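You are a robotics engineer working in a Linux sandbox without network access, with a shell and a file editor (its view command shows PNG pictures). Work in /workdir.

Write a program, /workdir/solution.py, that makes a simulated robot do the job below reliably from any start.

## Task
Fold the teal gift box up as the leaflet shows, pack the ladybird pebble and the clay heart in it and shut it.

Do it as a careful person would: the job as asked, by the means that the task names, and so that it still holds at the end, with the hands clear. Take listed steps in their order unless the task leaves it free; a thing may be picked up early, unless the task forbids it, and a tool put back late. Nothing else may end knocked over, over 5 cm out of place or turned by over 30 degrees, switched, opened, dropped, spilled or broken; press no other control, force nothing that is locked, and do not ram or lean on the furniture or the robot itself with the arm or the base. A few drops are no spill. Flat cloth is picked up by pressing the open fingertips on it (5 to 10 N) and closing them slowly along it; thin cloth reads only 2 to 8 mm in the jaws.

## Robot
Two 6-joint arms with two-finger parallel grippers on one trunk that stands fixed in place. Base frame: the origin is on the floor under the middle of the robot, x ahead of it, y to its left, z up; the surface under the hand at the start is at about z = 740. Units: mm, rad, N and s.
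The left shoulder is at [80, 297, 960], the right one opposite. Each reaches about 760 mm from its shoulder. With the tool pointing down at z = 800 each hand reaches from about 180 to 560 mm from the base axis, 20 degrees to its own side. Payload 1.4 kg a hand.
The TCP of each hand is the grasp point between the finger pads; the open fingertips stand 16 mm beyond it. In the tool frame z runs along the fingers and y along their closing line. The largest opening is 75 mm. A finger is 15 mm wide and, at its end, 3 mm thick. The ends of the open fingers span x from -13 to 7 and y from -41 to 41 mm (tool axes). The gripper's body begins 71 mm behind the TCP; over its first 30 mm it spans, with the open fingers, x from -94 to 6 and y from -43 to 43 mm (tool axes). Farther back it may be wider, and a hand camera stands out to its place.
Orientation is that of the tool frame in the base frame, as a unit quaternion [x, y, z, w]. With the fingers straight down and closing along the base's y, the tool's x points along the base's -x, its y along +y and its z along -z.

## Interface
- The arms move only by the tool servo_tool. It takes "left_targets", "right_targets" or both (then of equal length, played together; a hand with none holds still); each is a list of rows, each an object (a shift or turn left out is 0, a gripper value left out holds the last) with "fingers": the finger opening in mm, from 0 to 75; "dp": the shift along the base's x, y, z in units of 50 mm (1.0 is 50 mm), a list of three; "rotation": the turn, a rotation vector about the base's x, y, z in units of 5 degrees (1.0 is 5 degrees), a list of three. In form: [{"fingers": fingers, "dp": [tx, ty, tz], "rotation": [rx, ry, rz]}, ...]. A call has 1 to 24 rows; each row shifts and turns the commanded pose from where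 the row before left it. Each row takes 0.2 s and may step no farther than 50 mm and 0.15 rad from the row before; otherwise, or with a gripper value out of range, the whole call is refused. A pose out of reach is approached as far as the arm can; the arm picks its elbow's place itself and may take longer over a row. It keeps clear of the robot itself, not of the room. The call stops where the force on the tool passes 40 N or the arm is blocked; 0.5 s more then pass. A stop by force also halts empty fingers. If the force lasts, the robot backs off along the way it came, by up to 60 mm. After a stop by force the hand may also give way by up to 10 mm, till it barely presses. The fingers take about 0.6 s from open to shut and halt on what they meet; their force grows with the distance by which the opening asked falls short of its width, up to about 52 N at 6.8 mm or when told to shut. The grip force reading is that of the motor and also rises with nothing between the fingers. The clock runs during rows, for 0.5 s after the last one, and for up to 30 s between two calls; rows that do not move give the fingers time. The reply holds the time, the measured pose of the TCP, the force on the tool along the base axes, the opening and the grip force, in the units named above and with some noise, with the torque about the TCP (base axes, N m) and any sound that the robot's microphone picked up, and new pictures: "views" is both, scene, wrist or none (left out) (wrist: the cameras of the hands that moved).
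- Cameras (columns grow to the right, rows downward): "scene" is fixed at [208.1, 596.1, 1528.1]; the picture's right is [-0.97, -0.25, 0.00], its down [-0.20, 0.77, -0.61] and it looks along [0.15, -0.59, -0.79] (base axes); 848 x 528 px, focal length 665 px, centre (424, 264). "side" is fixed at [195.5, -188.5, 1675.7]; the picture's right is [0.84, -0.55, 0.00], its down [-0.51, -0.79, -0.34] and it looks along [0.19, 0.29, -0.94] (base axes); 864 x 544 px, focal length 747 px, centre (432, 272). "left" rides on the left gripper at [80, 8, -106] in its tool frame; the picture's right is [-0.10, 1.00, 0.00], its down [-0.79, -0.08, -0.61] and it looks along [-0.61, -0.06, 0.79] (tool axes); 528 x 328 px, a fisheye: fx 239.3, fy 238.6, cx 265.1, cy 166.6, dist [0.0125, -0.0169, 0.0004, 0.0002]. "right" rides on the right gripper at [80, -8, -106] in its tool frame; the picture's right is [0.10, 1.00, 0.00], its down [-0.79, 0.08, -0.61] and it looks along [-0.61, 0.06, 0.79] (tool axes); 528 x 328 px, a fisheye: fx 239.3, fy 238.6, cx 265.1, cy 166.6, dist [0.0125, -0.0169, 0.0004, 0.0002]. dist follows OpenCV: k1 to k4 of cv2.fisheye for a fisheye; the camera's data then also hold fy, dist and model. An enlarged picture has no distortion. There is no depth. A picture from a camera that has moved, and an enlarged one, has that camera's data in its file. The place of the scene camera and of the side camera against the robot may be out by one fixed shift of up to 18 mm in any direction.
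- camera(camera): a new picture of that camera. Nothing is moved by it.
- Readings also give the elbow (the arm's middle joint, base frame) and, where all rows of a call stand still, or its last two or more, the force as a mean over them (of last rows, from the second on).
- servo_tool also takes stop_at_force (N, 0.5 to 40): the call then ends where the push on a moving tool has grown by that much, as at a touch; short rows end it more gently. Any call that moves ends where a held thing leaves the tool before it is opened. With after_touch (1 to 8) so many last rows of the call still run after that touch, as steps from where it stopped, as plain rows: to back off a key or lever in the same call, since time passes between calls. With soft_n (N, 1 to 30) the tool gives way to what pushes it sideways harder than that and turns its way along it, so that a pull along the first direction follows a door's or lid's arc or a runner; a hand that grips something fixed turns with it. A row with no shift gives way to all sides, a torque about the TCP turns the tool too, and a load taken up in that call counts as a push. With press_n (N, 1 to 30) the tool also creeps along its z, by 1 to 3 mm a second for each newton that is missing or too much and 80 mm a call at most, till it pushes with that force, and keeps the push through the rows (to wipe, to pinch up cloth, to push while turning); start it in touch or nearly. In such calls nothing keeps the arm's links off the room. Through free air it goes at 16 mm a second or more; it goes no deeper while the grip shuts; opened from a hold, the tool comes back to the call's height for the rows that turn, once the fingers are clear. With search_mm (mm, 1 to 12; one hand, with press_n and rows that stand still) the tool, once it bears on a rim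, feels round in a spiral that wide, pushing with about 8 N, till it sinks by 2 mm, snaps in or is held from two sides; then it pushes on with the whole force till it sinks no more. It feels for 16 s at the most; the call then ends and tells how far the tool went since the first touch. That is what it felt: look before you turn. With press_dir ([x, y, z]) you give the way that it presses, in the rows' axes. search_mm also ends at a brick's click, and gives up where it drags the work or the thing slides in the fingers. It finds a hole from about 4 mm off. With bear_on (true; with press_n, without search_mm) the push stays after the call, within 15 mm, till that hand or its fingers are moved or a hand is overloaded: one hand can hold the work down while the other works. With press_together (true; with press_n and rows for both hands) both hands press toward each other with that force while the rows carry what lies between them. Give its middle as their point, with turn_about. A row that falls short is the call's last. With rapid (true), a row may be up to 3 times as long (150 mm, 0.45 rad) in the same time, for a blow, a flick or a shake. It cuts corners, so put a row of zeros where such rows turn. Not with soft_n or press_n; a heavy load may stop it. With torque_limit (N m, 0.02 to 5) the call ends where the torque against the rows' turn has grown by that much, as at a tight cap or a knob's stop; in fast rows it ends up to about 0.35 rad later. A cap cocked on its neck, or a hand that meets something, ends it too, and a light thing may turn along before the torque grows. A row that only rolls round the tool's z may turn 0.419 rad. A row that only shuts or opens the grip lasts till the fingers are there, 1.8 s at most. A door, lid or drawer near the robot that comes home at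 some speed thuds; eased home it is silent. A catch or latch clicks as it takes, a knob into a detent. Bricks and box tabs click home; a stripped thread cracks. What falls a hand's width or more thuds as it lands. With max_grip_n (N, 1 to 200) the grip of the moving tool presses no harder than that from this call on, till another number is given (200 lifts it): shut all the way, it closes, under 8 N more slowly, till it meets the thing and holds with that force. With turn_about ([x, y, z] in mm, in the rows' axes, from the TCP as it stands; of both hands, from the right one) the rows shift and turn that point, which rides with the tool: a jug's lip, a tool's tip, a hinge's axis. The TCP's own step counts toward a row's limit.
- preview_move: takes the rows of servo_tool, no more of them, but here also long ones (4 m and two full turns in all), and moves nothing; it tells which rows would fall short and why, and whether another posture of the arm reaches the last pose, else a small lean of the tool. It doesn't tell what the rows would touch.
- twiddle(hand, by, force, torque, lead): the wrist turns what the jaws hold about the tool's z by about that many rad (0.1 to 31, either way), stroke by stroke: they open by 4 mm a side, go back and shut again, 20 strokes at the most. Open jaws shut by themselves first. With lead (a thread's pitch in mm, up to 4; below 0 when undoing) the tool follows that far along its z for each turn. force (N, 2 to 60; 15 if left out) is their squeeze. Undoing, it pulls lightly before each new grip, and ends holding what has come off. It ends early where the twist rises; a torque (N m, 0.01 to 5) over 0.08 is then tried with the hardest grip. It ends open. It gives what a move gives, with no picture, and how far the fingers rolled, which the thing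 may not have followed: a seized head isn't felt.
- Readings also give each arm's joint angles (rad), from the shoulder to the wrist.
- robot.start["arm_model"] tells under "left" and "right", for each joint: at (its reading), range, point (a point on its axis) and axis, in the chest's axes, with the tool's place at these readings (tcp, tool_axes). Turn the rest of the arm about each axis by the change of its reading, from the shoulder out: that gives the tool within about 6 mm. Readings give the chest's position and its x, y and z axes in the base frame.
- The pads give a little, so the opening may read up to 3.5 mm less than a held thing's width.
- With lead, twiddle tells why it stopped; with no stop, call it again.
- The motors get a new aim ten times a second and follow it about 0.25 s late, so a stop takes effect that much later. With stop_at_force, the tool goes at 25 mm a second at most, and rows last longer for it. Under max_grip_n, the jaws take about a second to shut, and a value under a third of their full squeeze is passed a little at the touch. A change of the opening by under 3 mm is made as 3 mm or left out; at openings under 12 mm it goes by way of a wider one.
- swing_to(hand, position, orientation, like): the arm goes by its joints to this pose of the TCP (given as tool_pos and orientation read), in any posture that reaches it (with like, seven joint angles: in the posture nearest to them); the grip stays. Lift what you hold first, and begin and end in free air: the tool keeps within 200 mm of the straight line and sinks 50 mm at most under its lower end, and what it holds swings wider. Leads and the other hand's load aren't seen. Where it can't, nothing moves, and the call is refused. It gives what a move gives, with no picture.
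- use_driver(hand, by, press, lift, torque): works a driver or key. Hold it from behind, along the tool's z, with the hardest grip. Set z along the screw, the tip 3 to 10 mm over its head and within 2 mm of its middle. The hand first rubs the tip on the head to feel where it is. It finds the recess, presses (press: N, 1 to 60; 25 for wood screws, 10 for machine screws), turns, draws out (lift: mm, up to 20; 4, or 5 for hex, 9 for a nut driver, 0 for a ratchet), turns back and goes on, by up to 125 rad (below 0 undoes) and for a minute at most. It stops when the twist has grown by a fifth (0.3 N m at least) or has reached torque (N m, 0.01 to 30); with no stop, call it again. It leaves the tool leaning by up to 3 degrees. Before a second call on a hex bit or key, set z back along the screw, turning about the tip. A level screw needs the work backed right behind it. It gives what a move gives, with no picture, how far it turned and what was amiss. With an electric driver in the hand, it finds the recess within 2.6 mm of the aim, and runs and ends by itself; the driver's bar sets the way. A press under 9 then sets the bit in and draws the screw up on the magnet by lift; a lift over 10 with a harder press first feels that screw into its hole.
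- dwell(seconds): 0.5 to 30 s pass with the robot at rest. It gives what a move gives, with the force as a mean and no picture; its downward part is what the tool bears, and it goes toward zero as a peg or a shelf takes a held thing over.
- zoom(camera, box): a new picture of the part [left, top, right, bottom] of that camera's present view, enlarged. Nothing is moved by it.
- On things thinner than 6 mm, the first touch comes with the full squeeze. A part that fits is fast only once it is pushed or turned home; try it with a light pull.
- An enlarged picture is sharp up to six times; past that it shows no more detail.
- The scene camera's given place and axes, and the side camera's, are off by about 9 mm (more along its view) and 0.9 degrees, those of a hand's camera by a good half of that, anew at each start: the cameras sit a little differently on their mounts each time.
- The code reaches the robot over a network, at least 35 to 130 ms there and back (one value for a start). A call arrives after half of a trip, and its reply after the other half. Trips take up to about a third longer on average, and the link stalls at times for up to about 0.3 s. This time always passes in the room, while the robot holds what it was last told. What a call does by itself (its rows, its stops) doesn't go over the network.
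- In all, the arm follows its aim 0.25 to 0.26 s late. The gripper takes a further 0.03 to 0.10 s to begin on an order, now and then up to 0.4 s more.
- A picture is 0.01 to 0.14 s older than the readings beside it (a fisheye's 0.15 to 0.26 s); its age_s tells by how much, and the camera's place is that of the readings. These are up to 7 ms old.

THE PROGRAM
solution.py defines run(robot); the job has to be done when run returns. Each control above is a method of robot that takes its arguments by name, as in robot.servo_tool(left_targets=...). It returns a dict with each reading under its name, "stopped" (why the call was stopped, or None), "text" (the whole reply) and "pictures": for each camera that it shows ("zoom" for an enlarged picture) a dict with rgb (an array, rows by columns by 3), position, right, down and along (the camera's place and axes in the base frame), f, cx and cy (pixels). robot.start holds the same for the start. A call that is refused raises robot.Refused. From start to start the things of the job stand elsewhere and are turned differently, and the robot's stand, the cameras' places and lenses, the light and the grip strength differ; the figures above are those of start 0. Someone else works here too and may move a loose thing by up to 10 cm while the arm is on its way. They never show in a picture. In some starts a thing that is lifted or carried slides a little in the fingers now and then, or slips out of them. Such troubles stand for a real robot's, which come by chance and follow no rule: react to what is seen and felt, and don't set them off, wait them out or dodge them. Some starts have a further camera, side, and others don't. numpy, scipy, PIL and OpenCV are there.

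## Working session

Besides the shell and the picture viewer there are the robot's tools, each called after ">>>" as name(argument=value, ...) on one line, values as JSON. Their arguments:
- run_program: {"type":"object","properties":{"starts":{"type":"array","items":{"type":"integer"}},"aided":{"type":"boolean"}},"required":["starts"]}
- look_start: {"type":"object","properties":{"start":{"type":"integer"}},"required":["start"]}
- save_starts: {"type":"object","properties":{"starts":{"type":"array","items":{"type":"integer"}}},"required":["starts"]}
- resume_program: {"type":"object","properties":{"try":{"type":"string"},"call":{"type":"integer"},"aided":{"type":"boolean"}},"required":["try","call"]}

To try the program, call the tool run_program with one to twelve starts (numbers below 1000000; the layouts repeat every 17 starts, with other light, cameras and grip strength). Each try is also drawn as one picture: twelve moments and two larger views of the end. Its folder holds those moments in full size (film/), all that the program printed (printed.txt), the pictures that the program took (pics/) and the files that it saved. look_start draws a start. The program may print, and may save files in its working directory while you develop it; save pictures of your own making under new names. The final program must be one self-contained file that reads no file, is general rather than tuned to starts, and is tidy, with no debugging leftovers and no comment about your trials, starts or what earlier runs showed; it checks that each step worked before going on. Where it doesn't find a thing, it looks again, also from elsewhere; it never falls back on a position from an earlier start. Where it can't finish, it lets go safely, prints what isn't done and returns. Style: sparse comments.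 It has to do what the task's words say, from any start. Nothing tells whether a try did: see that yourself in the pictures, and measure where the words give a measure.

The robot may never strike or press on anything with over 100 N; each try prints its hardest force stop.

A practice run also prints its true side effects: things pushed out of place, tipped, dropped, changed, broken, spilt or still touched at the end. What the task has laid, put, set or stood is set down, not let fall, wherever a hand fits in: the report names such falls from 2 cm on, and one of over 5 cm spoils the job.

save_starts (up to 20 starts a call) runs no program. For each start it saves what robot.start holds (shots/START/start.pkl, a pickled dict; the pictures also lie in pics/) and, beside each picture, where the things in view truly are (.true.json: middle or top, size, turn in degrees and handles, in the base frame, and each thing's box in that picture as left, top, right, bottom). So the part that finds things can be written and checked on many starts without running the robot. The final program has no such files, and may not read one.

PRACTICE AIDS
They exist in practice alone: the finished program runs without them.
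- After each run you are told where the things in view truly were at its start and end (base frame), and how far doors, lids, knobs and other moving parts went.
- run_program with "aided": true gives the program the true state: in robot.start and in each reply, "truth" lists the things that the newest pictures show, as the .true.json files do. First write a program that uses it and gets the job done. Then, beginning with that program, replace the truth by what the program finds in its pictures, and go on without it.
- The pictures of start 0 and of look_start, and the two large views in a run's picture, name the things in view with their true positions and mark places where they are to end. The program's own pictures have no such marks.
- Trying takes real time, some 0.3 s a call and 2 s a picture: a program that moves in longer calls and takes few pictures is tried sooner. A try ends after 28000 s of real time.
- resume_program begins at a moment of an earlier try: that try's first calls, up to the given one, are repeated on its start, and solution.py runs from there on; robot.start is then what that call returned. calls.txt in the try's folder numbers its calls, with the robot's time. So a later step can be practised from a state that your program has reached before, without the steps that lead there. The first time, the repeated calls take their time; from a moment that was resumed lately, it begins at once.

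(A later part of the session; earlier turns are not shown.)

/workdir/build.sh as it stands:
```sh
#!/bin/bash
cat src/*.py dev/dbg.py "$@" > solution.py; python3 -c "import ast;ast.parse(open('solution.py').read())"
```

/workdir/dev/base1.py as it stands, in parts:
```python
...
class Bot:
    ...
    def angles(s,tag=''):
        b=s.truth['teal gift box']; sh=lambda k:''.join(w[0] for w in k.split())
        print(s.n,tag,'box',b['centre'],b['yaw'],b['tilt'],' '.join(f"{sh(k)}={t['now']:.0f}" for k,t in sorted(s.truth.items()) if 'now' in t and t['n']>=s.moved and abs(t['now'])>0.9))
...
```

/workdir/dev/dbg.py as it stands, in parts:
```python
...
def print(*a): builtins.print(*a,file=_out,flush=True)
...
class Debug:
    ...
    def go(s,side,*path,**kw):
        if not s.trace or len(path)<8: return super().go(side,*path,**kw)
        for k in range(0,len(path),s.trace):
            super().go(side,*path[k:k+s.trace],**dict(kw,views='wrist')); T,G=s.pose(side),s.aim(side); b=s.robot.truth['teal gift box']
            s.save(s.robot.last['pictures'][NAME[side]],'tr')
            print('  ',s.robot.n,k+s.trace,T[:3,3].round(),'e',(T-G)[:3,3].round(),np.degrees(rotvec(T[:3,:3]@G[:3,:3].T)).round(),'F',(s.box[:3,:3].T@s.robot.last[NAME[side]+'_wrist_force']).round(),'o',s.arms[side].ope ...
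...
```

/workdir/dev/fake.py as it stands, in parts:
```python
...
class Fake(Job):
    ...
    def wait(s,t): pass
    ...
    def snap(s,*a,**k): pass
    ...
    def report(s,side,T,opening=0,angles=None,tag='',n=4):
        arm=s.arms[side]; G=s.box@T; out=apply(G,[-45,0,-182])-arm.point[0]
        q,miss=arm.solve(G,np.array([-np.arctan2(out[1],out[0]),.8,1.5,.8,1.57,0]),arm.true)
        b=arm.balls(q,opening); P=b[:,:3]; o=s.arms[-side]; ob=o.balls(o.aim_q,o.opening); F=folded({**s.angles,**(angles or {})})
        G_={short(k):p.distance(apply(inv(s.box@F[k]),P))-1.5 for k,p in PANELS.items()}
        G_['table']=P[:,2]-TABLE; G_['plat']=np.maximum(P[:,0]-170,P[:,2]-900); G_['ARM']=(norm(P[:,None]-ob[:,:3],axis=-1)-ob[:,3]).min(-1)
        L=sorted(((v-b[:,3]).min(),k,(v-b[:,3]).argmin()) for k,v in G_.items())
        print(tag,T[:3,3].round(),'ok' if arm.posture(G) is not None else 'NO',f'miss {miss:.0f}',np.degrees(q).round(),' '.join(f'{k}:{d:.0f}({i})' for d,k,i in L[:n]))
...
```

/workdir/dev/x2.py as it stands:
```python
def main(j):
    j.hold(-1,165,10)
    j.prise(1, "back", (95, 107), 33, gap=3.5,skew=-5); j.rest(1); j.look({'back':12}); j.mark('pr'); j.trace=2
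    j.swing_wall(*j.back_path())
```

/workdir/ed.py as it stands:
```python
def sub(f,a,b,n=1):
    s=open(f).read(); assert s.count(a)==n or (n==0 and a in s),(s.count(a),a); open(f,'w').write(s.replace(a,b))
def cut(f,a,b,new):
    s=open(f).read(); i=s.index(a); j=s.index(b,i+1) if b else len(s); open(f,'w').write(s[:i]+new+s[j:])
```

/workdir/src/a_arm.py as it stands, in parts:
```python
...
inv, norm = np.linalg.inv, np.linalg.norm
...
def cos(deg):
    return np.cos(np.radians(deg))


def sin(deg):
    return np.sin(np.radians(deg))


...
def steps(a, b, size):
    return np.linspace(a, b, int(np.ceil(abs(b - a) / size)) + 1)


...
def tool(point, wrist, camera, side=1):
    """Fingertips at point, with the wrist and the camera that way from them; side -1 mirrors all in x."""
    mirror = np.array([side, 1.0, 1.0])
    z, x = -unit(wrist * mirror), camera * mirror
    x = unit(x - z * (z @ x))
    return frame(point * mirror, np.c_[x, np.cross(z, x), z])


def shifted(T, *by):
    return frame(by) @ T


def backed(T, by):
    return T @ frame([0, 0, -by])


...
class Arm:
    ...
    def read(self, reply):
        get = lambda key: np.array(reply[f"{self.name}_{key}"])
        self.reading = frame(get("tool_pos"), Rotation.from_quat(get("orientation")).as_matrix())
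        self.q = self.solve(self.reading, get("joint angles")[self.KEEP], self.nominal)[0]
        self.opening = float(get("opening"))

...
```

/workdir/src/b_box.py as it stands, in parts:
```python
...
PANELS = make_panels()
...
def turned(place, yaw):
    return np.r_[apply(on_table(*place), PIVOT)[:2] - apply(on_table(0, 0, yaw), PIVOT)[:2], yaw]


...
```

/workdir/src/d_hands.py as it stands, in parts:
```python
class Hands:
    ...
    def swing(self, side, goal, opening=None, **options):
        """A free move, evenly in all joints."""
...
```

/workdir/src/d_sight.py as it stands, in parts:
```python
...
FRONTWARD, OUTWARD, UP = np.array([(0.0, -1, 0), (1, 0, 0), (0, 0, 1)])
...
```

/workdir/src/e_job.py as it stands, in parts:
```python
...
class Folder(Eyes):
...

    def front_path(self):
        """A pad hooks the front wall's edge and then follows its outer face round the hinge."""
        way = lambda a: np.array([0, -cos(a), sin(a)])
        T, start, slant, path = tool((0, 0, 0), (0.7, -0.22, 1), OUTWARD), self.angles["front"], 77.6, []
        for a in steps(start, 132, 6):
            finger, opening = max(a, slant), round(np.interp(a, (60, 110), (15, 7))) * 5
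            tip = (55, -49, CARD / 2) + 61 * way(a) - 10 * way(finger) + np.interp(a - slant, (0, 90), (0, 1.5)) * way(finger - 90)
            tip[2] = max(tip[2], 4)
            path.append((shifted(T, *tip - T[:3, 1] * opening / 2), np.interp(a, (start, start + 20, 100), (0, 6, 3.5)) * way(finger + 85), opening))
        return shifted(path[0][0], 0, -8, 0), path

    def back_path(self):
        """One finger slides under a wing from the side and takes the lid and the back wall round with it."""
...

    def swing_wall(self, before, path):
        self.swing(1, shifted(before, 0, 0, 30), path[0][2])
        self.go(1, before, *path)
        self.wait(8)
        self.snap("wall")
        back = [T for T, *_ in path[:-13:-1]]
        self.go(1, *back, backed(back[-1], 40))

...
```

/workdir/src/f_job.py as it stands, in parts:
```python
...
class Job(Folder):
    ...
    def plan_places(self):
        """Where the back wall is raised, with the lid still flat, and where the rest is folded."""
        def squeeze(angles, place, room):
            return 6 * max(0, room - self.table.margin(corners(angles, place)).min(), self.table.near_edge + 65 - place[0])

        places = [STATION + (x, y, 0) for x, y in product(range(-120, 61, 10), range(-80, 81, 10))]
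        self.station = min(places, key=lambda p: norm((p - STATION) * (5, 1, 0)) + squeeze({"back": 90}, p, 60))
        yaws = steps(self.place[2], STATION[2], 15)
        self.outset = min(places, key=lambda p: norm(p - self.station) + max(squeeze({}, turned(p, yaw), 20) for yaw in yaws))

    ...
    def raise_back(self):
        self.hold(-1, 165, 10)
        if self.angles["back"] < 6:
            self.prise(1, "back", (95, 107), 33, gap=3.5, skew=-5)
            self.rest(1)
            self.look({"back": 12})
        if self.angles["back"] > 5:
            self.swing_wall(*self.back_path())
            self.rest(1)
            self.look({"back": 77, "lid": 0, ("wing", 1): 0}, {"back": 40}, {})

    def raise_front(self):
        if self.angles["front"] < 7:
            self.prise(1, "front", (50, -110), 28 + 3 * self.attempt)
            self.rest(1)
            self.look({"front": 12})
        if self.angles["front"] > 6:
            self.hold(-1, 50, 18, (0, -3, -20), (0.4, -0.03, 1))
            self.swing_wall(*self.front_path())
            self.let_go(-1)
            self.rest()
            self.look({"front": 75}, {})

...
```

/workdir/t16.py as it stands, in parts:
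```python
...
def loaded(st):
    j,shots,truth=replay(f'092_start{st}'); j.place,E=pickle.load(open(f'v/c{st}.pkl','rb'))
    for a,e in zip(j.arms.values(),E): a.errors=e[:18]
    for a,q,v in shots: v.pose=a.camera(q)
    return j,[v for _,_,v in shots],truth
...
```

```bash
cd /workdir && cat src/c_view.py src/c_world.py
```

```text
THETA = np.linspace(0, 1.4, 1400)


class View:
    """A picture, the pose of its camera, and the balls of the robot that may hide things in it."""

    def __init__(self, picture, pose, balls):
        self.pose, self.hits = pose, {}
        self.centre, self.focal = np.array([picture["cx"], picture["cy"]]), np.array([picture["f"], picture.get("fy", picture["f"])])
        self.radii = THETA * (1 + THETA[:, None] ** (2, 4, 6, 8) @ picture["dist"]) if picture.get("model") == "fisheye" else np.tan(THETA)
        self.rgb = cv2.GaussianBlur(picture["rgb"].astype(np.float32), (0, 0), 0.7)
        self.size = np.array(self.rgb.shape[1::-1])
        self.tint = self.rgb @ np.float32([-1, 0.5, 0.5])
        self.purity = self.tint / (self.rgb @ np.float32([1, 0.5, 0.5]) + 10)
        self.teal = np.clip((self.purity - 0.17) / 0.16, 0, 1)
        self.clear = self.sight(balls)

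    def project(self, P):
        d = apply(inv(self.pose), P)
        r = np.hypot(d[..., 0], d[..., 1]) + 1e-9
        return d[..., :2] * (np.interp(np.arctan2(r, d[..., 2]), THETA, self.radii) / r)[..., None] * self.focal + self.centre

    def rays(self, pixels):
        d = (pixels - self.centre) / self.focal
        theta = np.interp(norm(d, axis=-1, keepdims=True), self.radii, THETA)
        return np.concatenate([unit(d) * np.sin(theta), np.cos(theta)], -1) @ self.pose[:3, :3].T

    def ground(self, pixels, height):
        rays, origin = self.rays(pixels), self.pose[:3, 3]
        return origin[:2] + rays[..., :2] * (TABLE + height - origin[2]) / np.minimum(rays[..., 2:], -0.01)

    def sight(self, balls):
        """How far each pixel sees before it meets the robot."""
        pixels = np.stack(np.meshgrid(*(np.arange(1.5, n, 4) for n in self.size)), -1)
        rays = self.rays(pixels)
        depth = 2000.0 * (rays @ self.pose[:3, 2] > 0.52)
        for *centre, radius in balls:
            to = centre - self.pose[:3, 3]
            depth = np.where(rays @ to > np.sqrt(abs(to @ to - (radius + 3) ** 2)), np.minimum(depth, norm(to) - radius), depth)
        return cv2.resize(depth.astype(np.float32), self.size, interpolation=cv2.INTER_NEAREST)

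    def shows(self, P):
        return sample(self.clear, self.project(P), 0) > norm(P - self.pose[:3, 3], axis=-1)

    def meet(self, rays, name, T):
        """Which rays meet this panel, how far off, and whether on a teal face rather than a cut edge."""
        panel, origin = PANELS[name], self.pose[:, 3]
        to = apply(T, panel.middle) - origin[:3]
        near = np.flatnonzero(rays @ to > np.sqrt(max(to @ to - panel.radius ** 2, 0)))
        planes = panel.planes @ inv(T)
        speed = planes[:, :3] @ rays[near].T + 1e-12
        t = -(planes @ origin)[:, None] / speed
        enter = np.where(speed < 0, t, -1)
        depth = enter.max(0)
        hit = (depth > 0) & (depth < np.where(speed > 0, t, np.inf).min(0))
        return near[hit], depth[hit], panel.teal[enter[:, hit].argmax(0)]

    @cached_property
    def grid(self):
        pixels = np.random.default_rng(0).uniform(0, self.size - 1, (16000, 2))
        pixels = pixels[sample(self.clear, pixels, 0) > 500]
        return self.rays(pixels), sample(self.teal, pixels)

    def misfit(self, frames):
        """Falls with each teal pixel that the model covers and rises with each other one."""
        rays, teal = self.grid
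        for name, T in frames.items():
            if name not in self.hits or (self.hits[name][0] != T).any():
                self.hits[name] = T, self.meet(rays, name, T)
        return np.sum(1 - 2 * teal[nearest(len(rays), [hit for _, hit in self.hits.values()])[1]])

    def edges(self, frames):
        """Points where the model shows a border of teal: places, panel numbers, pixels and outward normals."""
        P = np.concatenate([apply(T, PANELS[name].rim[:, :3]) for name, T in frames.items()])
        along = np.concatenate([np.cross(PANELS[name].rim[:, 3:], (0, 0, np.sign(T[:3, 2] @ (self.pose - T)[:3, 3]))) @ T[:3, :3].T for name, T in frames.items()])
        owners = np.repeat(np.arange(len(PANELS)), [len(panel.rim) for panel in PANELS.values()])
        pixels = self.project(P)
        normals = unit(self.project(P + along) - pixels)[:, ::-1] * (1, -1)
        keep = self.shows(P)
        for inside in (True, False):
            rays = self.rays(pixels[keep] + (-1.5 if inside else 1.5) * normals[keep])
            depth, teal = nearest(len(rays), [self.meet(rays, *item) for item in frames.items()])
            behind = depth - norm(P[keep] - self.pose[:3, 3], axis=1)
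            keep[keep] = (teal == inside) & (behind > -6) & ((behind < 6) | (not inside))
        return P[keep], owners[keep], pixels[keep], normals[keep]

    def border(self, pixels, normals, reach):
        """How far along each normal the teal really ends; NaN where it doesn't."""
        s = np.arange(-reach - 3, reach + 3.1, 0.5)
        lines = pixels[:, None] + s[:, None] * normals[:, None]
        tint, purity = sample(self.tint, lines), sample(self.purity, lines)
        drop = tint[:, 3:-7] - tint[:, 7:-3]
        before, peak, after = drop[:, :-2], drop[:, 1:-1], drop[:, 2:]
        inner, outer = purity[:, :-12], np.minimum(purity[:, 9:-3], purity[:, 12:])
        score = (peak >= before) * (peak > after) * (inner > 0.22) * np.clip(peak / (tint[:, :-12].clip(0) + 8) - 0.12, 0, 0.2) * np.clip(inner - outer - 0.1, 0, 0.2)
        pick = np.arange(len(pixels)), (score / (1 + (s[6:-6] / reach) ** 2)).argmax(1)
        offsets = s[6:-6][pick[1]] + 0.25 * (before - after)[pick] / np.minimum((before + after - 2 * peak)[pick], -1e-6)
        within = (np.abs(lines[:, 6:-6][pick] - self.size / 2) < self.size / 2 - 5).all(1)
        return np.where((score[pick] > 0) & within, offsets, np.nan)


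def sample(image, pixels, order=1):
    return ndi.map_coordinates(image, [pixels[..., 1], pixels[..., 0]], order=order)


def nearest(count, hits):
    depth, teal = np.full(count, np.inf), np.zeros(count, bool)
    for index, far, face in hits:
        closer = far < depth[index]
        depth[index[closer]], teal[index[closer]] = far[closer], face[closer]
    return depth, teal


def search(views, angles, place, spread, count=1):
    """The places within spread of place where the model covers most teal and least else."""
    P, scores = dots(angles)[::3], 0
    yaws = steps(-spread[2], spread[2], min(7, spread[2] / 3))
    shifts = np.array(list(product(*(steps(-s, s, min(20, s / 5)) for s in spread[:2]), [0])))
    for view in views:
        cover = cv2.GaussianBlur((2 * view.teal - 1) * (view.clear > 500), (0, 0), 2)
        scores += np.array([sample(cover, view.project(apply(on_table(*place + (0, 0, yaw)), P) + shifts[:, None]), 0).mean(1) for yaw in yaws])
    return [place + shifts[k] + (0, 0, yaws[i]) for i, k in zip(*np.unravel_index(np.argsort(-scores, None)[:count], scores.shape))]


def descend(views, place, angles, moved):
    """Changes the place and the moved hinges one at a time till the model's teal best covers that in the views."""
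    def cost(change):
        frames = folded({**angles, **{name: angles[name] + by for name, by in zip(moved, change[3:])}}, place + change[:3])
        return sum(view.misfit(frames) for view in views) + 0.4 * np.abs(change).sum()

    change = np.zeros(3 + len(moved))
    for shifts, swings in (((-8, -4, 0, 4, 8), range(-24, 25, 4)), ((-4, -2, 0, 2, 4), range(-8, 9, 2)), ((-1, 0, 1), (-2, 0, 2))):
        for k, way in enumerate(np.eye(len(change))):
            change = min((change + way * by / (1 + (k == 2)) for by in (shifts if k < 3 else swings)), key=cost)
    return cost(change), place + change[:3], {**angles, **{name: angles[name] + by for name, by in zip(moved, change[3:])}}


CARRIED = np.array([[hinge in panel.hinges for hinge in HINGES] for panel in PANELS.values()])


class Fit:
    """Pulls the model's edges onto the borders of teal by changing its place, its hinges and the cameras' poses."""

    def __init__(self, views, place, angles, spread, play, reaches):
        spread = np.r_[spread, np.tile(np.repeat(play, 3), len(views))] + 1e-6
        x, poses = np.zeros(len(spread)), [view.pose for view in views]
        self.place, self.angles = place, angles
        for reach in reaches:
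            frames = folded(self.angles, self.place)
            J, offsets, self.owners = map(np.concatenate, zip(*(self.rows(view, k, len(views), frames, reach) for k, view in enumerate(views))))
            self.matched, found = np.abs(offsets) < 1.5, np.isfinite(offsets)
            J, wanted = J[found], offsets[found] + J[found] @ x
            for scale in (1, 0.5, 0.3, 0.25):
                weights = 0.3 / (1 + ((J @ x - wanted) / (scale * reach)) ** 2) ** 2 / max(1, reach / 3) ** 2
                self.information = (J.T * weights) @ J + np.diag(spread ** -2)
                x = np.linalg.solve(self.information, (J.T * weights) @ wanted)
            self.place, self.angles = place + x[:3], {name: angles[name] + change for name, change in zip(HINGES, x[3:])}
            for view, pose, change in zip(views, poses, x[3 + len(HINGES):].reshape(-1, 6)):
                view.pose, view.hits = pose @ twist(change), {}
        self.share = self.matched.sum() / (len(self.matched) + 1)

    @staticmethod
    def rows(view, k, count, frames, reach):
        P, owners, pixels, normals = view.edges(frames)
        gain = np.stack([np.sum((view.project(P + 0.1 * e) - pixels) * normals, 1) * 10 for e in np.eye(3)], 1)
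        turning = lambda T, point, axis: np.radians(np.cross(P - apply(T, point), gain) @ (T[:3, :3] @ axis))
        hinges = np.stack([turning(frames[name], PANELS[name].hinge, PANELS[name].axis) for name in HINGES], 1) * CARRIED[owners]
        cameras, R = np.zeros((len(P), 6 * count)), view.pose[:3, :3]
        cameras[:, 6 * k:6 * k + 6] = -np.c_[gain @ R, np.cross(P - view.pose[:3, 3], gain) @ R]
        return np.c_[gain[:, :2], turning(frames["base"], (0, 0, 0), (0, 0, 1)), hinges, cameras], view.border(pixels, normals, reach), owners


def arc(x, y, rx, ry, first, last):
    return [(x + rx * cos(a), y + ry * sin(a)) for a in steps(first, last, 20)]


class Item:
    """A thing to be packed: its colour, its outline at several heights, and its grips (x, y, turn of the jaws)."""

    def __init__(self, name, hues, saturation, outline, layers, grips):
        self.name, self.hues, self.saturation, self.grips = name, hues, saturation, grips
        self.layers = np.array([[(scale * x, scale * y, z) for x, y in outline] for z, scale in layers])
        self.convex, self.place = cv2.isContourConvex(np.float32(outline)), None

    def colour(self, rgb):
        hue, saturation, value = cv2.split(cv2.cvtColor(rgb / 255, cv2.COLOR_RGB2HSV))
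        return ((hue - self.hues[0]) % 360 < self.hues[1] - self.hues[0]) & (saturation > self.saturation) & (value > 0.14)

    def sightings(self, view):
        """For each patch of this colour: how well the shape fits it, and at which place."""
        def stamp(outlines):
            image = np.zeros((200, 200), np.uint8)
            for outline in outlines:
                cv2.fillPoly(image, [np.int32((view.ground(outline, 11) - centre + 100) * 8)], 1, shift=3)
            moments = cv2.moments(image)
            return image, np.array([moments["m10"], moments["m01"]]) / max(moments["m00"], 1)

        mask = self.colour(cv2.resize(view.rgb, None, fx=2, fy=2))
        for contour in cv2.findContours(np.uint8(mask), cv2.RETR_EXTERNAL, cv2.CHAIN_APPROX_NONE)[0]:
            outline = (cv2.convexHull(contour) if self.convex else contour)[:, 0] / 2 - 0.25
            patch = view.ground(outline, 11)
            if view.rays(outline)[:, 2].max() > -0.2 or not 500 < cv2.contourArea(np.float32(patch)) < 5000:
                continue
            centre, fits = patch.mean(0), []
            seen, middle = stamp([outline])
            for yaw in range(0, 360, 6):
                model, offset = stamp(view.project(apply(on_table(*centre, yaw), self.layers)))
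                model = np.roll(model, np.round(middle - offset).astype(int), (1, 0))
                fits.append((np.count_nonzero(model & seen) / np.count_nonzero(model | seen), *centre + middle - offset, yaw))
            yield max(fits)


def make_items():
    pebble = Item("ladybird pebble", (347, 372), 0.42, arc(0, 0, 23.5, 18.5, 0, 340), [(11 + 11 * sin(a), cos(a)) for a in range(-60, 61, 20)],
                  [(0, 0, turn) for turn in (0, 20, -20, 90)])
    heart = Item("clay heart", (300, 347), 0.19, [(0, -20), *arc(11, 7, 13, 13, -49, 148), *arc(-11, 7, 13, 13, 32, 229)],
                 [(z, 1) for z in steps(0, 17, 4)], [(-5, 3, 41), (5, 3, -41)])
    return {-1: pebble, 1: heart}


class Table:
    """A map of the bare table round the blank."""

    GRID = np.stack(np.meshgrid(np.arange(80, 900, 5), np.arange(-600, 600, 5), [TABLE], indexing="ij"), -1)[:, :, 0]

    def __init__(self, views, place):
        apart = np.min([panel.beyond(apply(inv(on_table(*place)), self.GRID)) for panel in PANELS.values()], 0)
        shades = [np.full(self.GRID.shape, np.nan)]
        for view in views:
            rgb = cv2.remap(view.rgb, np.float32(view.project(self.GRID)), None, cv2.INTER_LINEAR) + 5
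            seen = view.shows(self.GRID) & (unit(view.pose[:3, 3] - self.GRID)[..., 2] > 0.35)
            beside = seen & (apart > 8) & (apart < 60)
            if beside.sum() > 60:
                shades.append(np.where(seen[..., None], rgb / np.percentile(rgb[beside], 65, axis=0), np.nan))
        shades, count = np.log(shades), np.isfinite(shades).sum(0)
        red, green, blue = np.moveaxis(np.take_along_axis(np.sort(shades, 0), count[None] // 2, 0)[0], 2, 0)
        tinted = ((2 * green - red - blue > 0.17) | (red - blue > 0.14 + 0.15 * np.abs(green))) & (apart > 10)
        x, y, middle = self.GRID[:, 0, 0], self.GRID[0, :, 1], apply(on_table(*place), PIVOT)
        rows = ((green > 0.25) | tinted)[:, np.abs(y - middle[1]) < 280].mean(1) > 0.4
        self.near_edge = x[rows & (x < middle[0] - 60)].max(initial=150)
        columns = tinted[np.abs(x - self.near_edge - 220) < 160].mean(0) > 0.6
        across = np.minimum(y - y[columns & (y < middle[1])].max(initial=-560), y[columns & (y > middle[1])].min(initial=560) - y)

        # The leaflet's stand: its teal drawings and the white paper round them.
        drawn = (shades @ (-1, 0.5, 0.5) > 0.4).sum(0) > np.maximum(0.2 * count[..., 0], 1)
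        drawn = ndi.binary_opening(drawn & (apart > 25) & (across > 0) & (x > middle[0] + 100)[:, None])
        drawn[-1, len(y) // 2] = True
        away = 5 * ndi.distance_transform_edt(~drawn)
        paper = (away < 40) | ndi.binary_opening((green > 0.25) & (away < 100) & (across > 20))
        stand = cv2.fillConvexPoly(np.zeros(apart.shape, np.uint8), cv2.convexHull(np.int32(np.argwhere(paper.T))), 1)
        inside = 5 * ndi.distance_transform_edt(stand)
        self.margins = np.minimum(5 * ndi.distance_transform_edt(1 - stand) - inside, across)
        self.balls = np.dstack([self.GRID, 0.65 * inside])[::8, ::8][inside[::8, ::8] > 10]
        self.shade = np.exp(np.dstack([red, green, blue]))

    def margin(self, P):
        """How far these points lie from whatever bounds the bare table at its back and sides."""
        return ndi.map_coordinates(self.margins, np.moveaxis((np.atleast_2d(P)[..., :2] - self.GRID[0, 0, :2]) / 5, -1, 0), order=1, cval=-100)
```

```bash
cd /workdir && cat src/d_sight.py; grep -n "def sweep" -A48 bak/src_0930/e_job.py; cat t19.py; cat t18.py; cat dev/fake.py
```

```text
STATION = np.array([400.0, 0.0, -90.0])
FRONTWARD, OUTWARD, UP = np.array([(0.0, -1, 0), (1, 0, 0), (0, 0, 1)])
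LOOKOUTS = [
    ((150, -30, 200), UP, OUTWARD), ((70, 70, 90), UP, OUTWARD), ((50, -70, 80), (0, 0.2, 1), OUTWARD),
    ((60, 0, 110), (0.5, -0.1, 1), OUTWARD), ((50, 0, 90), (0.2, -0.6, 1), OUTWARD), ((150, -40, 80), (0, -0.1, 1), FRONTWARD),
    ((80, 0, 90), (1, 0, 1), FRONTWARD), ((70, 0, 90), (1, -0.1, 1), (-1, -0.2, 0)), ((60, 20, 90), (0.6, -0.7, 1), (-0.8, -1, 0)),
    ((60, 0, 100), (0, -0.6, 1), FRONTWARD), ((100, -40, 90), (-0.4, -0.15, 1), FRONTWARD), ((230, 40, 170), (0.1, -0.1, 1), (-1, -0.6, 0)),
    ((290, -100, 220), UP, FRONTWARD),
]
ARM_SPREAD = np.repeat([0.01, 0.03, 5, 0.012, 5, 0.007], 3)


class Eyes(Hands):
    """Calibrates the arms on the flat blank and keeps track of things with the hands' cameras."""

    def __init__(self, robot):
        super().__init__(robot)
        self.place, self.items, self.table = STATION, make_items(), None
        self.lenses = {side: View(robot.start["pictures"][name], np.eye(4), []) for side, name in NAME.items()}

    @property
    def obstacles(self):
        balls = [(*item.place[:2], TABLE, 27) for item in self.items.values() if item.place is not None]
        return np.array([(0, 0, 0, 1), *balls, *(self.table.balls if self.table else ())])

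    def view(self, side, subject=None):
        """A hand's picture, enlarged on the points of subject if they take up only a part of it."""
        arm, lens, picture = self.arms[side], self.lenses[side], None
        if subject is not None:
            pixels = np.clip(lens.project(apply(inv(arm.camera(arm.links)), subject)), 0, lens.size)
            half = max(np.ptp(pixels, axis=0).max() / 2 + 14, 70)
            if half < 150:
                middle = np.clip((pixels.min(0) + pixels.max(0)) / 2, half, lens.size - half)
                picture = self.robot.zoom(camera=arm.name, box=[int(p) for p in (*middle - half, *middle + half)])["pictures"]["zoom"]
        picture = picture or self.robot.camera(camera=arm.name)["pictures"][arm.name]
        pose = arm.camera(arm.links) @ inv(arm.reading @ arm.mount) @ camera_pose(picture)
        balls = np.concatenate([a.balls(a.q, a.opening) for a in self.arms.values()])
        return View(picture, pose, balls[norm(balls[:, :3] - pose[:3, 3], axis=1) > 70])

    def visit(self, side, lookout, opening=None):
        self.swing(side, inv(self.box) @ on_table(*STATION) @ tool(*lookout, side), opening)

    def look_around(self):
        shots = []
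        for side in NAME:
            self.visit(side, LOOKOUTS[-1], 75)
        for side, lookout in product(NAME, LOOKOUTS):
            self.visit(side, lookout)
            self.wait(0.5)
            shots.append((self.arms[side], self.arms[side].links, self.view(side)))
        return shots

    def calibrate(self, shots):
        """Finds the blank and the arms' errors together; tells which share of the pictures agree with the result."""
        self.place = search([shots[k + len(LOOKOUTS) * i][2] for k in (0, 3) for i in (0, 1)], self.angles, STATION, (220, 260, 180))[0]
        rigid = np.zeros(3 + len(HINGES))
        for rough in (True, False):
            sights = []
            for arm, q, view in shots:
                place = search([view], self.angles, self.place, (45, 45, 8))[0] if rough else self.place
                fit = Fit([view], place, self.angles, rigid, (15, 0.07), (16, 12, 8, 5, 3) if rough else (8, 4, 2))
                if fit.share > 0.6 and fit.matched.sum() > 60:
                    spread = inv(fit.information[-6:, -6:]) + np.diag(np.repeat([0.4, 0.002], 3) ** 2)
                    sights.append((arm, q, inv(view.pose) @ on_table(*place), inv(np.linalg.cholesky(spread))))

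            def misses(x):
                self.arms[-1].errors, self.arms[1].errors = x[3:].reshape(2, -1) * ARM_SPREAD
                gaps = [(weights, seen @ inv(on_table(*x[:3])) @ arm.camera(q)) for arm, q, seen, weights in sights]
                r = np.concatenate([weights @ np.r_[D[:3, 3], rotvec(D[:3, :3])] for weights, D in gaps] + [[]])
                return np.r_[r / (1 + r ** 2 / 6) ** 0.3, x[3:]]

            best = least_squares(misses, np.r_[self.place, self.arms[-1].errors / ARM_SPREAD, self.arms[1].errors / ARM_SPREAD], ftol=1e-4, max_nfev=25)
            agreeing = np.sum(norm(misses(best.x)[:6 * len(sights)].reshape(-1, 6), axis=1) < 6)
            self.place = np.r_[best.x[:2], wrap(best.x[2] + 90) - 90]
            for arm, q, view in shots:
                view.pose = arm.camera(q)
            self.note("cal", len(sights), agreeing, best.fun[:6 * len(sights)].std().round(2), best.nfev, self.place)
        return agreeing / len(shots)

    def survey(self):
        shots = self.look_around()
        if self.calibrate(shots) > 0.8:
            views = [view for *_, view in shots]
            self.table = Table(views, self.place)
            for item in self.items.values():
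                self.spot(item, views)

    def track(self, views, places, guesses):
        moved = [name for name in HINGES if any(name in guess for guess in guesses)]
        _, place, angles = min((descend(views, place, {**self.angles, **guess}, moved) for place, guess in product(places, guesses)), key=lambda found: found[0])
        spread = [5, 5, 2] + [6 if name in moved else 0.3 + 1.5 * (angles[name] > 3) for name in HINGES]
        return Fit(views, place, angles, spread, (0.7, 0.003), (8, 5, 3))

    def look(self, *guesses, spread=None):
        """Measures the box anew. guesses: hinge angles that may hold by now; spread: how far it may have slid."""
        guesses = guesses or [{}]
        shown = ["base", "front", "back"] + [name for name, panel in PANELS.items() if any(hinge in guesses[0] for hinge in panel.hinges)]
        subject = np.concatenate([apply(folded({**self.angles, **guess}, self.place)[name], PANELS[name].corners) for guess, name in product(guesses, shown)])
        self.wait(0.5)
        for spread in (spread, (130, 130, 42)):
            views = [self.view(side, None if spread else subject) for side in NAME]
            fit = self.track(views, search(views, {**self.angles, **guesses[0]}, self.place, spread, 3) if spread else [self.place], guesses)
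            if fit.share > 0.5:
                self.place, self.angles = fit.place, fit.angles
                return
        raise Trouble("the box isn't to be made out")

    def spot(self, item, views):
        sightings = [(fit - 0.1 * (self.table.margin(place)[0] < -15), *place) for view in views for fit, *place in item.sightings(view)]
        fit, *place = max(sightings, default=[0])
        if fit > 0.8:
            item.place = np.array(place)
        return fit > 0.8

    def roomy(self, side, poses, opening):
        """Whether the arm can take all these poses with its hand and links clear of things."""
        postures = [self.arms[side].posture(T) for T in poses]
        return all(q is not None for q in postures) and self.room(side, postures, opening)[:, 2 * len(FINGER):].min() > 8

    def peer(self, item):
        """Looks down on where the item was last seen."""
        for _ in range(3):
            x, y, _ = item.place
            near = -1 if y > 0 else 1
            for lean, side, turn in product((0, 15, 30), (near, -near), (180, 135, 90, 45)):
                toward = unit((self.arms[side].point[0] - (x, y, 0)) * (1, 1, 0))
                T = tool((x, y, TABLE), cos(lean) * UP + sin(lean) * toward, (cos(turn), -side * sin(turn), 0)) @ frame([-20, 0, -130])
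                if self.roomy(side, [T], 0):
                    break
            else:
                return False
            self.swing(side, inv(self.box) @ T)
            self.wait(0.5)
            if not self.spot(item, [self.view(side)]):
                return False
            if norm(item.place[:2] - (x, y)) < 50:
                return self.spot(item, [self.view(side, apply(on_table(*item.place), item.layers[0]))])

    def find(self, item):
        if item.place is not None and self.peer(item):
            return
        views = []
        for side in NAME:
            self.visit(side, LOOKOUTS[-1], 75)
        for side, lookout in product(NAME, LOOKOUTS[:2] + LOOKOUTS[-2:]):
            with suppress(Trouble):
                self.visit(side, (np.maximum(lookout[0], (170, -100, 130)), *lookout[1:]))
                self.wait(0.5)
                views.append(self.view(side))
        if not (self.spot(item, views) and self.peer(item)):
            raise Trouble(f"the {item.name} isn't to be seen")
107:    def sweep(self, side, name, point, wrist, camera, end, forces, bite=9, openings=(0, 0)):
108-        """The path of a finger that hooks the flap's edge and then follows its outer face round the hinge."""
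109-        origin, way, radius = self.crease(name, point)
110-        T, start = tool((0, 0, 0), wrist, camera, side), self.angles[name]
111-        slant = np.degrees(np.arctan2(-T[:3, 2] @ way(90), -T[:3, 2] @ way(0)))
112-        across = T[:3, 1] * np.sign(T[:3, 1] @ way(slant + 90))
113-        path = []
114-        for a in steps(start, end, min(6, 800 / radius)):
115-            finger, opening = max(a, slant), round(np.interp(a, (60, 110), openings) / 5) * 5
116-            tip = origin + radius * way(a) - bite * way(finger) + np.interp(a - slant, (0, 90), (0 if opening else 4, 1.5)) * way(finger - 90)
117-            tip[2] = max(tip[2], 4)
118-            path.append((shifted(T, *tip + across * opening / 2), np.interp(a, (start, start + 20, 100), (0, *forces)) * way(finger + 85), opening))
119-        return shifted(path[0][0], *8 * unit(way(slant - 90) * (1, 1, 0))), path
120-
121-    def ear_path(self, side, wall):
122-        """A fingertip takes the ear round low down, where the push has little leverage on the wall."""
123-        name, sign = (wall + " ear", side), PANELS[wall].out[1]
124-        first, last = (tool((0, 0, 0), *way, side) for way in EAR_WAYS[wall])
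125-        path = []
126-        for a in steps(self.angles[name] - 15, 162, 10):
127-            lean = min(self.angles[wall], 78) + np.interp(a, (-15, 15, 90, 150), (0, 10, 2, -6))
128-            T = blend(first, last, np.interp(a, (15, 125), (0, 1)))
129-            ear = folded({wall: lean, name: a})[name]
130-            push = ear[:3, 2]
131-            tip = apply(ear, (side * 114, sign * 63, 0)) - push * (np.abs(push @ T[:3, :2]) @ (5.5, 2.7))
132-            path.append((shifted(T, *tip), push * np.interp(a - self.angles[name], (0, 20, 70), (0, 3, 1.8))))
133-        return path
134-
135-    def fold_ear(self, side, wall):
136-        path = self.ear_path(side, wall)
137-        self.swing(side, shifted(backed(path[0][0], 30), *20 * PANELS[wall].out), 0)
138-        self.go(side, shifted(path[0][0], *10 * PANELS[wall].out), *path, step=12)
139-        self.wait(4)
140-        self.snap("ear", side)
141-        back = [T for T, _ in path[:-11:-1]]
142-        self.go(side, *back, backed(back[-1], 30))
143-
144-    def roll_path(self, side):
145-        """One finger stands the side flap up and takes its edge round over the ears, while the other backs the outer wall."""
146-        names = [(part, side) for part in ("outer", "top", "inner")]
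147-        start = np.array([self.angles[name] for name in names])
148-        keys = []  # the leading tip's place, the fingers' slant and forward lean, the opening, the push
149-        for outer in [start[0], *steps(start[0] + 8, 84, 8)]:
150-            angles = np.r_[outer, start[1:] + 9 * (outer > start[0])]
151-            edge, slant = apply(folded(dict(zip(names, angles)))[names[2]], (side * 210.7, 6, 0)), max(angles.sum(), 55)
152-            x, z = side * edge[0] - 12 * cos(slant) + 2.5, max(edge[2] - 12 * sin(slant) - 2, 5)
153-            keys.append((x, 6 + outer / 5, z, 55, 34 + outer / 12, np.interp(outer, (40, 84), (0, 56)), *1.6 * (outer > start[0]) * np.array([-sin(slant), cos(slant)])))
154-        keys += [(46, 26, 88, 62, 42, 64, -1.5, -1), (38, 32, 68, 64, 44, 64, 0, -2), (38, 32, 60, 66, 45, 54, 0, -2), (41, 32, 46, 70, 45, 50, 0, -2),
155-                 (50, 32, 28, 80, 46, 38, 0, -1), (60, 32, 18, 90, 46, 28, 0, 0)]
from t16 import *
j,views,truth=loaded(4); j.angles['back']=9
for x in (280,420):
    j.place=np.array([x,0,-90.]); b,p=j.back_path(); j.report(1,shifted(b,0,0,30),75,n=2)
    for (T,F,o),a in list(zip(p,steps(6,140,5)))[::5]+[(p[-1],134)]: j.report(1,T,o,{'back':a},tag=round(a),n=3)
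R=[]
for xy,w,c in product(((70,-38),(50,-38)),product((.8,1.1,1.4),(-.6,-.3,0,.2),[1]),(FRONTWARD,(-.5,-1,0),(.5,-1,0),(1,-.5,0),(-1,-.5,0))):
    T=tool((*xy,5),w,c,-1); r=[]
    for x in (290,330,410):
        j.place=np.array([x,0,-90.]); q=j.arms[-1].posture(j.box@T)
        r.append(-99 if q is None else min(np.delete(j.room(-1,[q],0,{'back':a},alone=True)[0],[0,1,8,9]).min() for a in (30,60,90,115,134)))
    R.append((np.round(r),xy,w,c))
for k in range(3):
    for r in sorted(R,key=lambda r:-r[0][k:].min())[:4]: print(*r)
    print()
from t16 import *
import traceback
G=np.stack(np.meshgrid(np.arange(-420,420,6),np.arange(300,-260,-6)),-1); ims=[]
for st in sys.argv[1:]:
    j,views,truth=loaded(st); j.table=Table(views,j.place); t0=time.time()
    for a in j.arms.values(): a.settle()
    for it in j.items.values(): j.spot(it,views)
    p0=[it.place for it in j.items.values()]; j.view=lambda *a:0; j.spot=lambda *a:True; B=[]
    for a in j.arms.values():
        def tg(goal,load,a=a,f=a.target): r=f(goal,load); B.append(a.balls(a.aim_q,a.opening)); return r
        a.target=tg
    try:
        for step in j.STEPS:
            step(j)
            if step.__name__=='prepare': print(st,j.outset,j.station,*p0,*[(it.place[:2],j.leeway(it.place[None,:2]).round()) for it in j.items.values()]); B.clear()
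            if step.__name__=='lock_sides':
                b=np.concatenate(B); b[:,:3]=apply(inv(on_table(*j.station)),b[:,:3]); b=b[b[:,2]-b[:,3]<50]; H=np.full(G.shape[:2],60.)
                for x,y,z,r in b: d=r*r-(G[...,0]-x)**2-(G[...,1]-y)**2; H=np.where(d>0,np.minimum(H,z-np.sqrt(abs(d))),H)
    except Trouble as e: print(st,step.__name__,e,[f.name for f in traceback.extract_tb(e.__traceback__)][2:])
    print(j.rows,round(time.time()-t0))
im=cv2.resize(np.uint8(np.dstack([(H>15)*255,(H>28)*255,(H>40)*100+100])),None,fx=4,fy=4,interpolation=0)
for x in range(-400,401,100): cv2.line(im,(int((x+420)/1.5),0),(int((x+420)/1.5),999),0); cv2.line(im,(0,int((300-x)/1.5)),(999,int((300-x)/1.5)),0)
cv2.imwrite('v/m.png',im)
import pickle,glob,sys
def load(*extra):
    g={}
    src=''.join(open(f).read() for f in sorted(glob.glob('/workdir/src/*.py')))+''.join(open(f).read() for f in extra)
    src+='''
import pickle
np.set_printoptions(precision=1, suppress=True, linewidth=200)
def short(k): return k if isinstance(k,str) else ''.join(w[0] for w in k[0].split())+'?RL'[k[1]]
class FR:
    start=pickle.load(open('/workdir/shots/7/start.pkl','rb'))
class Fake(Job):
    trace=0
    def play(s,rows,**kw):
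        for h,r in rows.items():
            a=s.arms[h]; a.q=a.aim_q
            for x in r: a.opening=a.opening if x[1] is None else x[1]
        s.rows=getattr(s,'rows',0)+max(map(len,rows.values()))
    def wait(s,t): pass
    def show(s,*a): pass
    def note(s,*a): print(*a)
    def snap(s,*a,**k): pass
    def look(s,*a,**k): s.angles={**s.angles,**(a[0] if a else {})}
    def bear(s,*a): pass
    def resync(s,*a): pass
    def grip(s,side,o,force=0): s.arms[side].opening=40 if force==14 else o
    def recover(s): raise
    def mark(s,*a): pass
    def packed(s,i): return norm(i.place[:2]-s.place[:2])<50
    def report(s,side,T,opening=0,angles=None,tag='',n=4):
        arm=s.arms[side]; G=s.box@T; out=apply(G,[-45,0,-182])-arm.point[0]
        q,miss=arm.solve(G,np.array([-np.arctan2(out[1],out[0]),.8,1.5,.8,1.57,0]),arm.true)
        b=arm.balls(q,opening); P=b[:,:3]; o=s.arms[-side]; ob=o.balls(o.aim_q,o.opening); F=folded({**s.angles,**(angles or {})})
        G_={short(k):p.distance(apply(inv(s.box@F[k]),P))-1.5 for k,p in PANELS.items()}
        G_['table']=P[:,2]-TABLE; G_['plat']=np.maximum(P[:,0]-170,P[:,2]-900); G_['ARM']=(norm(P[:,None]-ob[:,:3],axis=-1)-ob[:,3]).min(-1)
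        L=sorted(((v-b[:,3]).min(),k,(v-b[:,3]).argmin()) for k,v in G_.items())
        print(tag,T[:3,3].round(),'ok' if arm.posture(G) is not None else 'NO',f'miss {miss:.0f}',np.degrees(q).round(),' '.join(f'{k}:{d:.0f}({i})' for d,k,i in L[:n]))
def fake():
    j=Fake(FR)
    j.place=STATION.copy()
    if 'STATE' in globals():
        j.place=np.array(STATE['place']); j.angles=dict(STATE['angles'])
        for h,a in j.arms.items():
            for k,v in STATE['arms'][h].items(): setattr(a,k,np.array(v))
            a.load=np.r_[a.load,0,0,0][:6]; a.q=a.aim_q; a.opening=0
    return j
'''
    exec(compile(src,'all','exec'),g); return g
```

```bash
cd /workdir && grep -n "def crease" -A8 bak/src_0930/e_job.py; grep -n "sweep" -B3 -A8 bak/src_0930/e_job.py | sed -n 20,80p; grep -n "def raise_back" -A28 bak/src_0930/f_job.py; cat ed.py sm.py last.sh
```

```text
73:    def crease(self, name, point):
74-        """The hinge's frame at a point of the flap: origin, function of the angle giving the flap's way, radius."""
75-        panel = PANELS[name]
76-        T = folded(self.angles)[panel.parent]
77-        point = np.array([*point, CARD / 2])
78-        radius = (point - panel.hinge) @ panel.out
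79-        return apply(T, point - radius * panel.out), lambda a: T[:3, :3] @ (cos(a) * panel.out + sin(a) * np.array(UP)), radius
80-
81-    def prise(self, side, name, edge, by, lean=0, gap=4.0):
206-        self.go(1, before, *path)
207-        self.wait(8)
208-        self.snap(name)
209-        back = [T for T, *_ in path[:-13:-1]]
210-        self.go(1, *back, backed(back[-1], 40))
211-
212-    def latch(self, side):
124:    def raise_back(self):
125-        self.hold(-1, 165, 10)
126-        if self.angles["back"] < 6:
127-            self.prise(1, "back", (90, 107.6), 33, gap=(3, 4.5, 2, 6)[self.attempt])
128-            self.rest(1)
129-            self.look({"back": 12})
130-        if self.angles["back"] > 5:
131-            self.swing_wall("back", (80, 195), (0.8, -0.1, 1), OUTWARD, 138, (1.5, 1.2), 12)
132-        self.let_go(-1)
133-        self.rest()
134-        self.look({"back": 77, "lid": 0}, {})
135-
136-    def raise_front(self):
137-        if self.angles["front"] < 7:
138-            self.prise(1, "front", (50, -110), 28 + 3 * self.attempt)
139-            self.rest(1)
140-            self.look({"front": 12})
141-        if self.angles["front"] > 6:
142-            self.hold(-1, 50, 18, (0, -3, -20), (0.4, -0.03, 1))
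143-            self.swing_wall("front", (55, -110), (0.7, -0.22, 1), OUTWARD, 132, (6, 3.5), 10, (75, 35))
144-            self.let_go(-1)
145-            self.rest()
146-            self.look({"front": 75}, {})
147-
148-    def lift(self, side):
149-        return apply(folded(self.angles)["inner", side], (side * 210.7, 0, 0))[2]
150-
151-    def lift_flap(self, side):
152-        self.prise(side, ("inner", side), (side * 210.7, -25), 42, 12, (5, 7, 3.5, 8)[self.attempt])
def sub(f,a,b,n=1):
    s=open(f).read(); assert s.count(a)==n or (n==0 and a in s),(s.count(a),a); open(f,'w').write(s.replace(a,b))
def cut(f,a,b,new):
    s=open(f).read(); i=s.index(a); j=s.index(b,i+1) if b else len(s); open(f,'w').write(s[:i]+new+s[j:])
# sm.py RUN [pattern]: compact summary
import sys,glob,re
for d in sorted(glob.glob(f'runs/{sys.argv[1]}*'),key=lambda d:int(d.split('start')[1])):
    print('==',d); L=open(d+'/out.txt').read().split('\n'); out=[]; pr=[]
    for l in L:
        m=re.match(r'   # (\d+) prise.* o ([\d.]+) g ([\d.]+)',l)
        if m: pr.append(f'{float(m[2]):.0f}/{float(m[3]):.0f}'); continue
        if l.startswith('   #') or 'left the tool' in l or not l.strip(): continue
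        if pr: l+=' {'+' '.join(pr)+'}'; pr=[]
        l=re.sub(r' (feL|beL|oL|tL|iL|feR|beR|oR|tR|iR)=(8[6-9]|9[0-4]|-?[23])\b','',l); l=re.sub(r'(\d\d)\.\d?(?=[ ,\]])',r'\1',l); l=re.sub(r' +',' ',l).replace(', 741]',']').replace(', 742]',']')
        if l.strip()=='CHEAT': 
            if out: out[-1]+=' CHEAT'
            continue
        out.append(l)
    for l in out:
        if len(sys.argv)<3 or re.search(sys.argv[2],l): print(l[:220])
#!/bin/bash
d=$(ls -dt runs/*/ | head -1); echo $d; sed -E 's/ (feL|beL|oL|tL|iL|feR|beR|oR|tR|iR|front|back)=(8[6-9]|9[0-4])//g' $d/out.txt; tail -5 $d/printed.txt; python3 mont.py v/m.png ${1:-4} ${2:-440} $d/p*.jpg 2>/dev/null
```

```bash
cd /workdir && cat > /tmp/e.py <<'EOF'
from ed import *
f='src/e_job.py'
cut(f,'    def front_path','    def ear_path','''    def wall_path(self, name, point, wrist, end, forces, bite, openings=(0, 0)):
        """A finger hooks the card's edge at point and then follows its outer face round the wall's hinge."""
        out = PANELS[name].out
        way = lambda a: cos(a) * out + sin(a) * UP
        origin, radius = PANELS[name].hinge + point[0] * OUTWARD, abs(point[1]) - 49
        T, start, path = tool((0, 0, 0), wrist, OUTWARD), self.angles[name], []
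        slant = np.degrees(np.arctan2(wrist[2], wrist @ out))
        for a in steps(start, end, min(6, 800 / radius)):
            finger, opening = max(a, slant), round(np.interp(a, (60, 110), openings) / 5) * 5
            tip = origin + radius * way(a) - bite * way(finger) + np.interp(a - slant, (0, 90), (0 if opening else 4, 1.5)) * way(finger - 90)
            tip[2] = max(tip[2], 4)
            tip += T[:3, 1] * np.sign(T[:3, 1] @ way(slant + 90)) * opening / 2
            path.append((shifted(T, *tip), np.interp(a, (start, start + 20, 100), (0, *forces)) * way(finger + 85), opening))
        return shifted(path[0][0], *8 * out), path

    def swing_wall(self, *how):
        before, path = self.wall_path(*how)
        self.swing(1, shifted(before, 0, 0, 30), path[0][2])
        self.go(1, before, *path)
        self.wait(8)
        self.snap("wall")
        back = [T for T, *_ in path[:-13:-1]]
        self.go(1, *back, backed(back[-1], 40))

''')
cut(f,'    def swing_wall(self, before, path)','    def latch','')
f='src/f_job.py'
sub(f,'self.swing_wall(*self.back_path())','self.swing_wall("back", (80, 195), (0.8, -0.1, 1), 138, (1.5, 1.2), 12)')
sub(f,'self.swing_wall(*self.front_path())','self.swing_wall("front", (55, -110), (0.7, -0.22, 1), 132, (6, 3.5), 10, (75, 35))')
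sub(f,'self.outset = min(places, key=lambda p: norm(p - self.station) + max(squeeze({}, turned(p, yaw), 20) for yaw in yaws))','self.outset = min((p for p in places if p[0] < 375), key=lambda p: norm(p - self.station) + max(squeeze({}, turned(p, yaw), 20) for yaw in yaws))')
EOF
python3 -c "exec(open('/tmp/e.py').read())"; sed -n 200,206p bak/src_0930/e_job.py; cat t16.py | head -30
cat > t19.py <<'EOF'
from t16 import *
j,views,truth=loaded(4); j.angles['back']=9
for x,y in ((280,0),(370,0),(385,0),(395,0),(385,40),(400,-40),(410,-60)):
    j.place=np.array([x,y,-90.]); b,p=j.wall_path("back", (80, 195), (0.8, -0.1, 1), 138, (1.5, 1.2), 12); print(x,y); j.report(1,b,0,n=2);j.report(1,p[-1][0],0,{'back':134},n=3)
EOF
python3 t19.py
```

```text
        self.show("roll", side); self.snap("roll", side, -side)
        self.latch(side)

    def swing_wall(self, name, *sweep):
        before, path = self.sweep(1, name, *sweep)
        self.swing(1, shifted(before, 0, 0, 30), path[0][2])
        self.go(1, before, *path)
from t15 import *
def loaded(st):
    j,shots,truth=replay(f'092_start{st}'); j.place,E=pickle.load(open(f'v/c{st}.pkl','rb'))
    for a,e in zip(j.arms.values(),E): a.errors=e[:18]
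    for a,q,v in shots: v.pose=a.camera(q)
    return j,[v for _,_,v in shots],truth
if __name__=='__main__':
  ims=[]
  for st in (0,1,4,8,10,11,16):
    j,views,truth=loaded(st)
    Y,X=np.meshgrid(np.arange(560,-560,-2.5),np.arange(860,80,-2.5)); P=np.stack([X,Y,0*X+740],-1)
    L=apply(inv(j.box),P); d=np.min([p.beyond(L) for p in PANELS.values()],0); ring=(d>8)&(d<60); S=[]
    for v in views:
        im=cv2.remap(v.rgb,v.project(P).astype('f4'),None,1); ok=v.shows(P)&(unit(v.pose[:3,3]-P)[...,2]>.35)
        if (ok&ring).sum()<200: continue
        im/=np.percentile(im[ok&ring],65,axis=0); im[~ok]=np.nan; S.append(im)
    S=np.sort(S,0); n=np.isfinite(S).sum(0); M=np.nan_to_num(np.take_along_axis(S,(n//2)[None],0)[0])
    ims.append(np.clip(M[...,::-1]*140,0,255).astype('u1'))
  ims.append(0*ims[0]); cv2.imwrite('v/m.png',np.vstack([np.hstack(ims[:4]),np.hstack(ims[4:])]))
280 0
 [ 80. 206.  13.] ok miss 0 [ 20.  45.  97.  18.  53. -65.] wR:2(1) lid:4(1)
 [ 80. -49.  93.] NO miss 0 [ 44. -11. 152.   7.  64. -40.] wR:-6(1) lid:4(1) plat:5(18)
370 0
 [ 80. 206.  13.] ok miss 0 [ 16.  63.  60.  38.  52. -69.] wR:2(1) lid:4(1)
 [ 80. -49.  93.] ok miss 0 [ 31.   6. 135.  12.  58. -53.] wR:-6(1) lid:4(1) tuck:8(1)
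385 0
 [ 80. 206.  13.] ok miss 0 [ 16.  68.  51.  43.  52. -70.] wR:2(1) lid:4(1)
 [ 80. -49.  93.] ok miss 0 [ 29.   8. 132.  13.  57. -54.] wR:-6(1) lid:4(1) tuck:8(1)
395 0
 [ 80. 206.  13.] ok miss 0 [ 15.  72.  43.  47.  52. -70.] wR:2(1) lid:4(1)
 [ 80. -49.  93.] ok miss 0 [ 28.  10. 129.  14.  57. -55.] wR:-6(1) lid:4(1) tuck:8(1)
385 40
 [ 80. 206.  13.] ok miss 0 [ 20.  71.  44.  44.  53. -65.] wR:2(1) lid:4(1)
 [ 80. -49.  93.] ok miss 0 [ 36.  12. 128.  10.  60. -48.] wR:-6(1) lid:4(1) tuck:8(1)
400 -40
 [ 80. 206.  13.] ok miss 0 [ 11.  71.  43.  50.  51. -75.] wR:2(1) lid:4(1)
 [ 80. -49.  93.] ok miss 0 [ 21.   9. 131.  19.  54. -64.] wR:-6(1) lid:4(1) tuck:8(1)
410 -60
 [ 80. 206.  13.] NO miss 0 [  9.  76.  34.  56.  50. -78.] wR:2(1) lid:4(1)
 [ 80. -49.  93.] ok miss 0 [ 17.  10. 129.  22.  52. -69.] wR:-6(1) lid:4(1) tuck:8(1)
```

```bash
cd /workdir && sed -i 's/p\[0\] < 375/p[0] < 385/' src/f_job.py && echo "def main(j): j.cheat=True; chain(j)" > dev/x2.py && ./build.sh dev/x2.py
```

```text
(no output)
```

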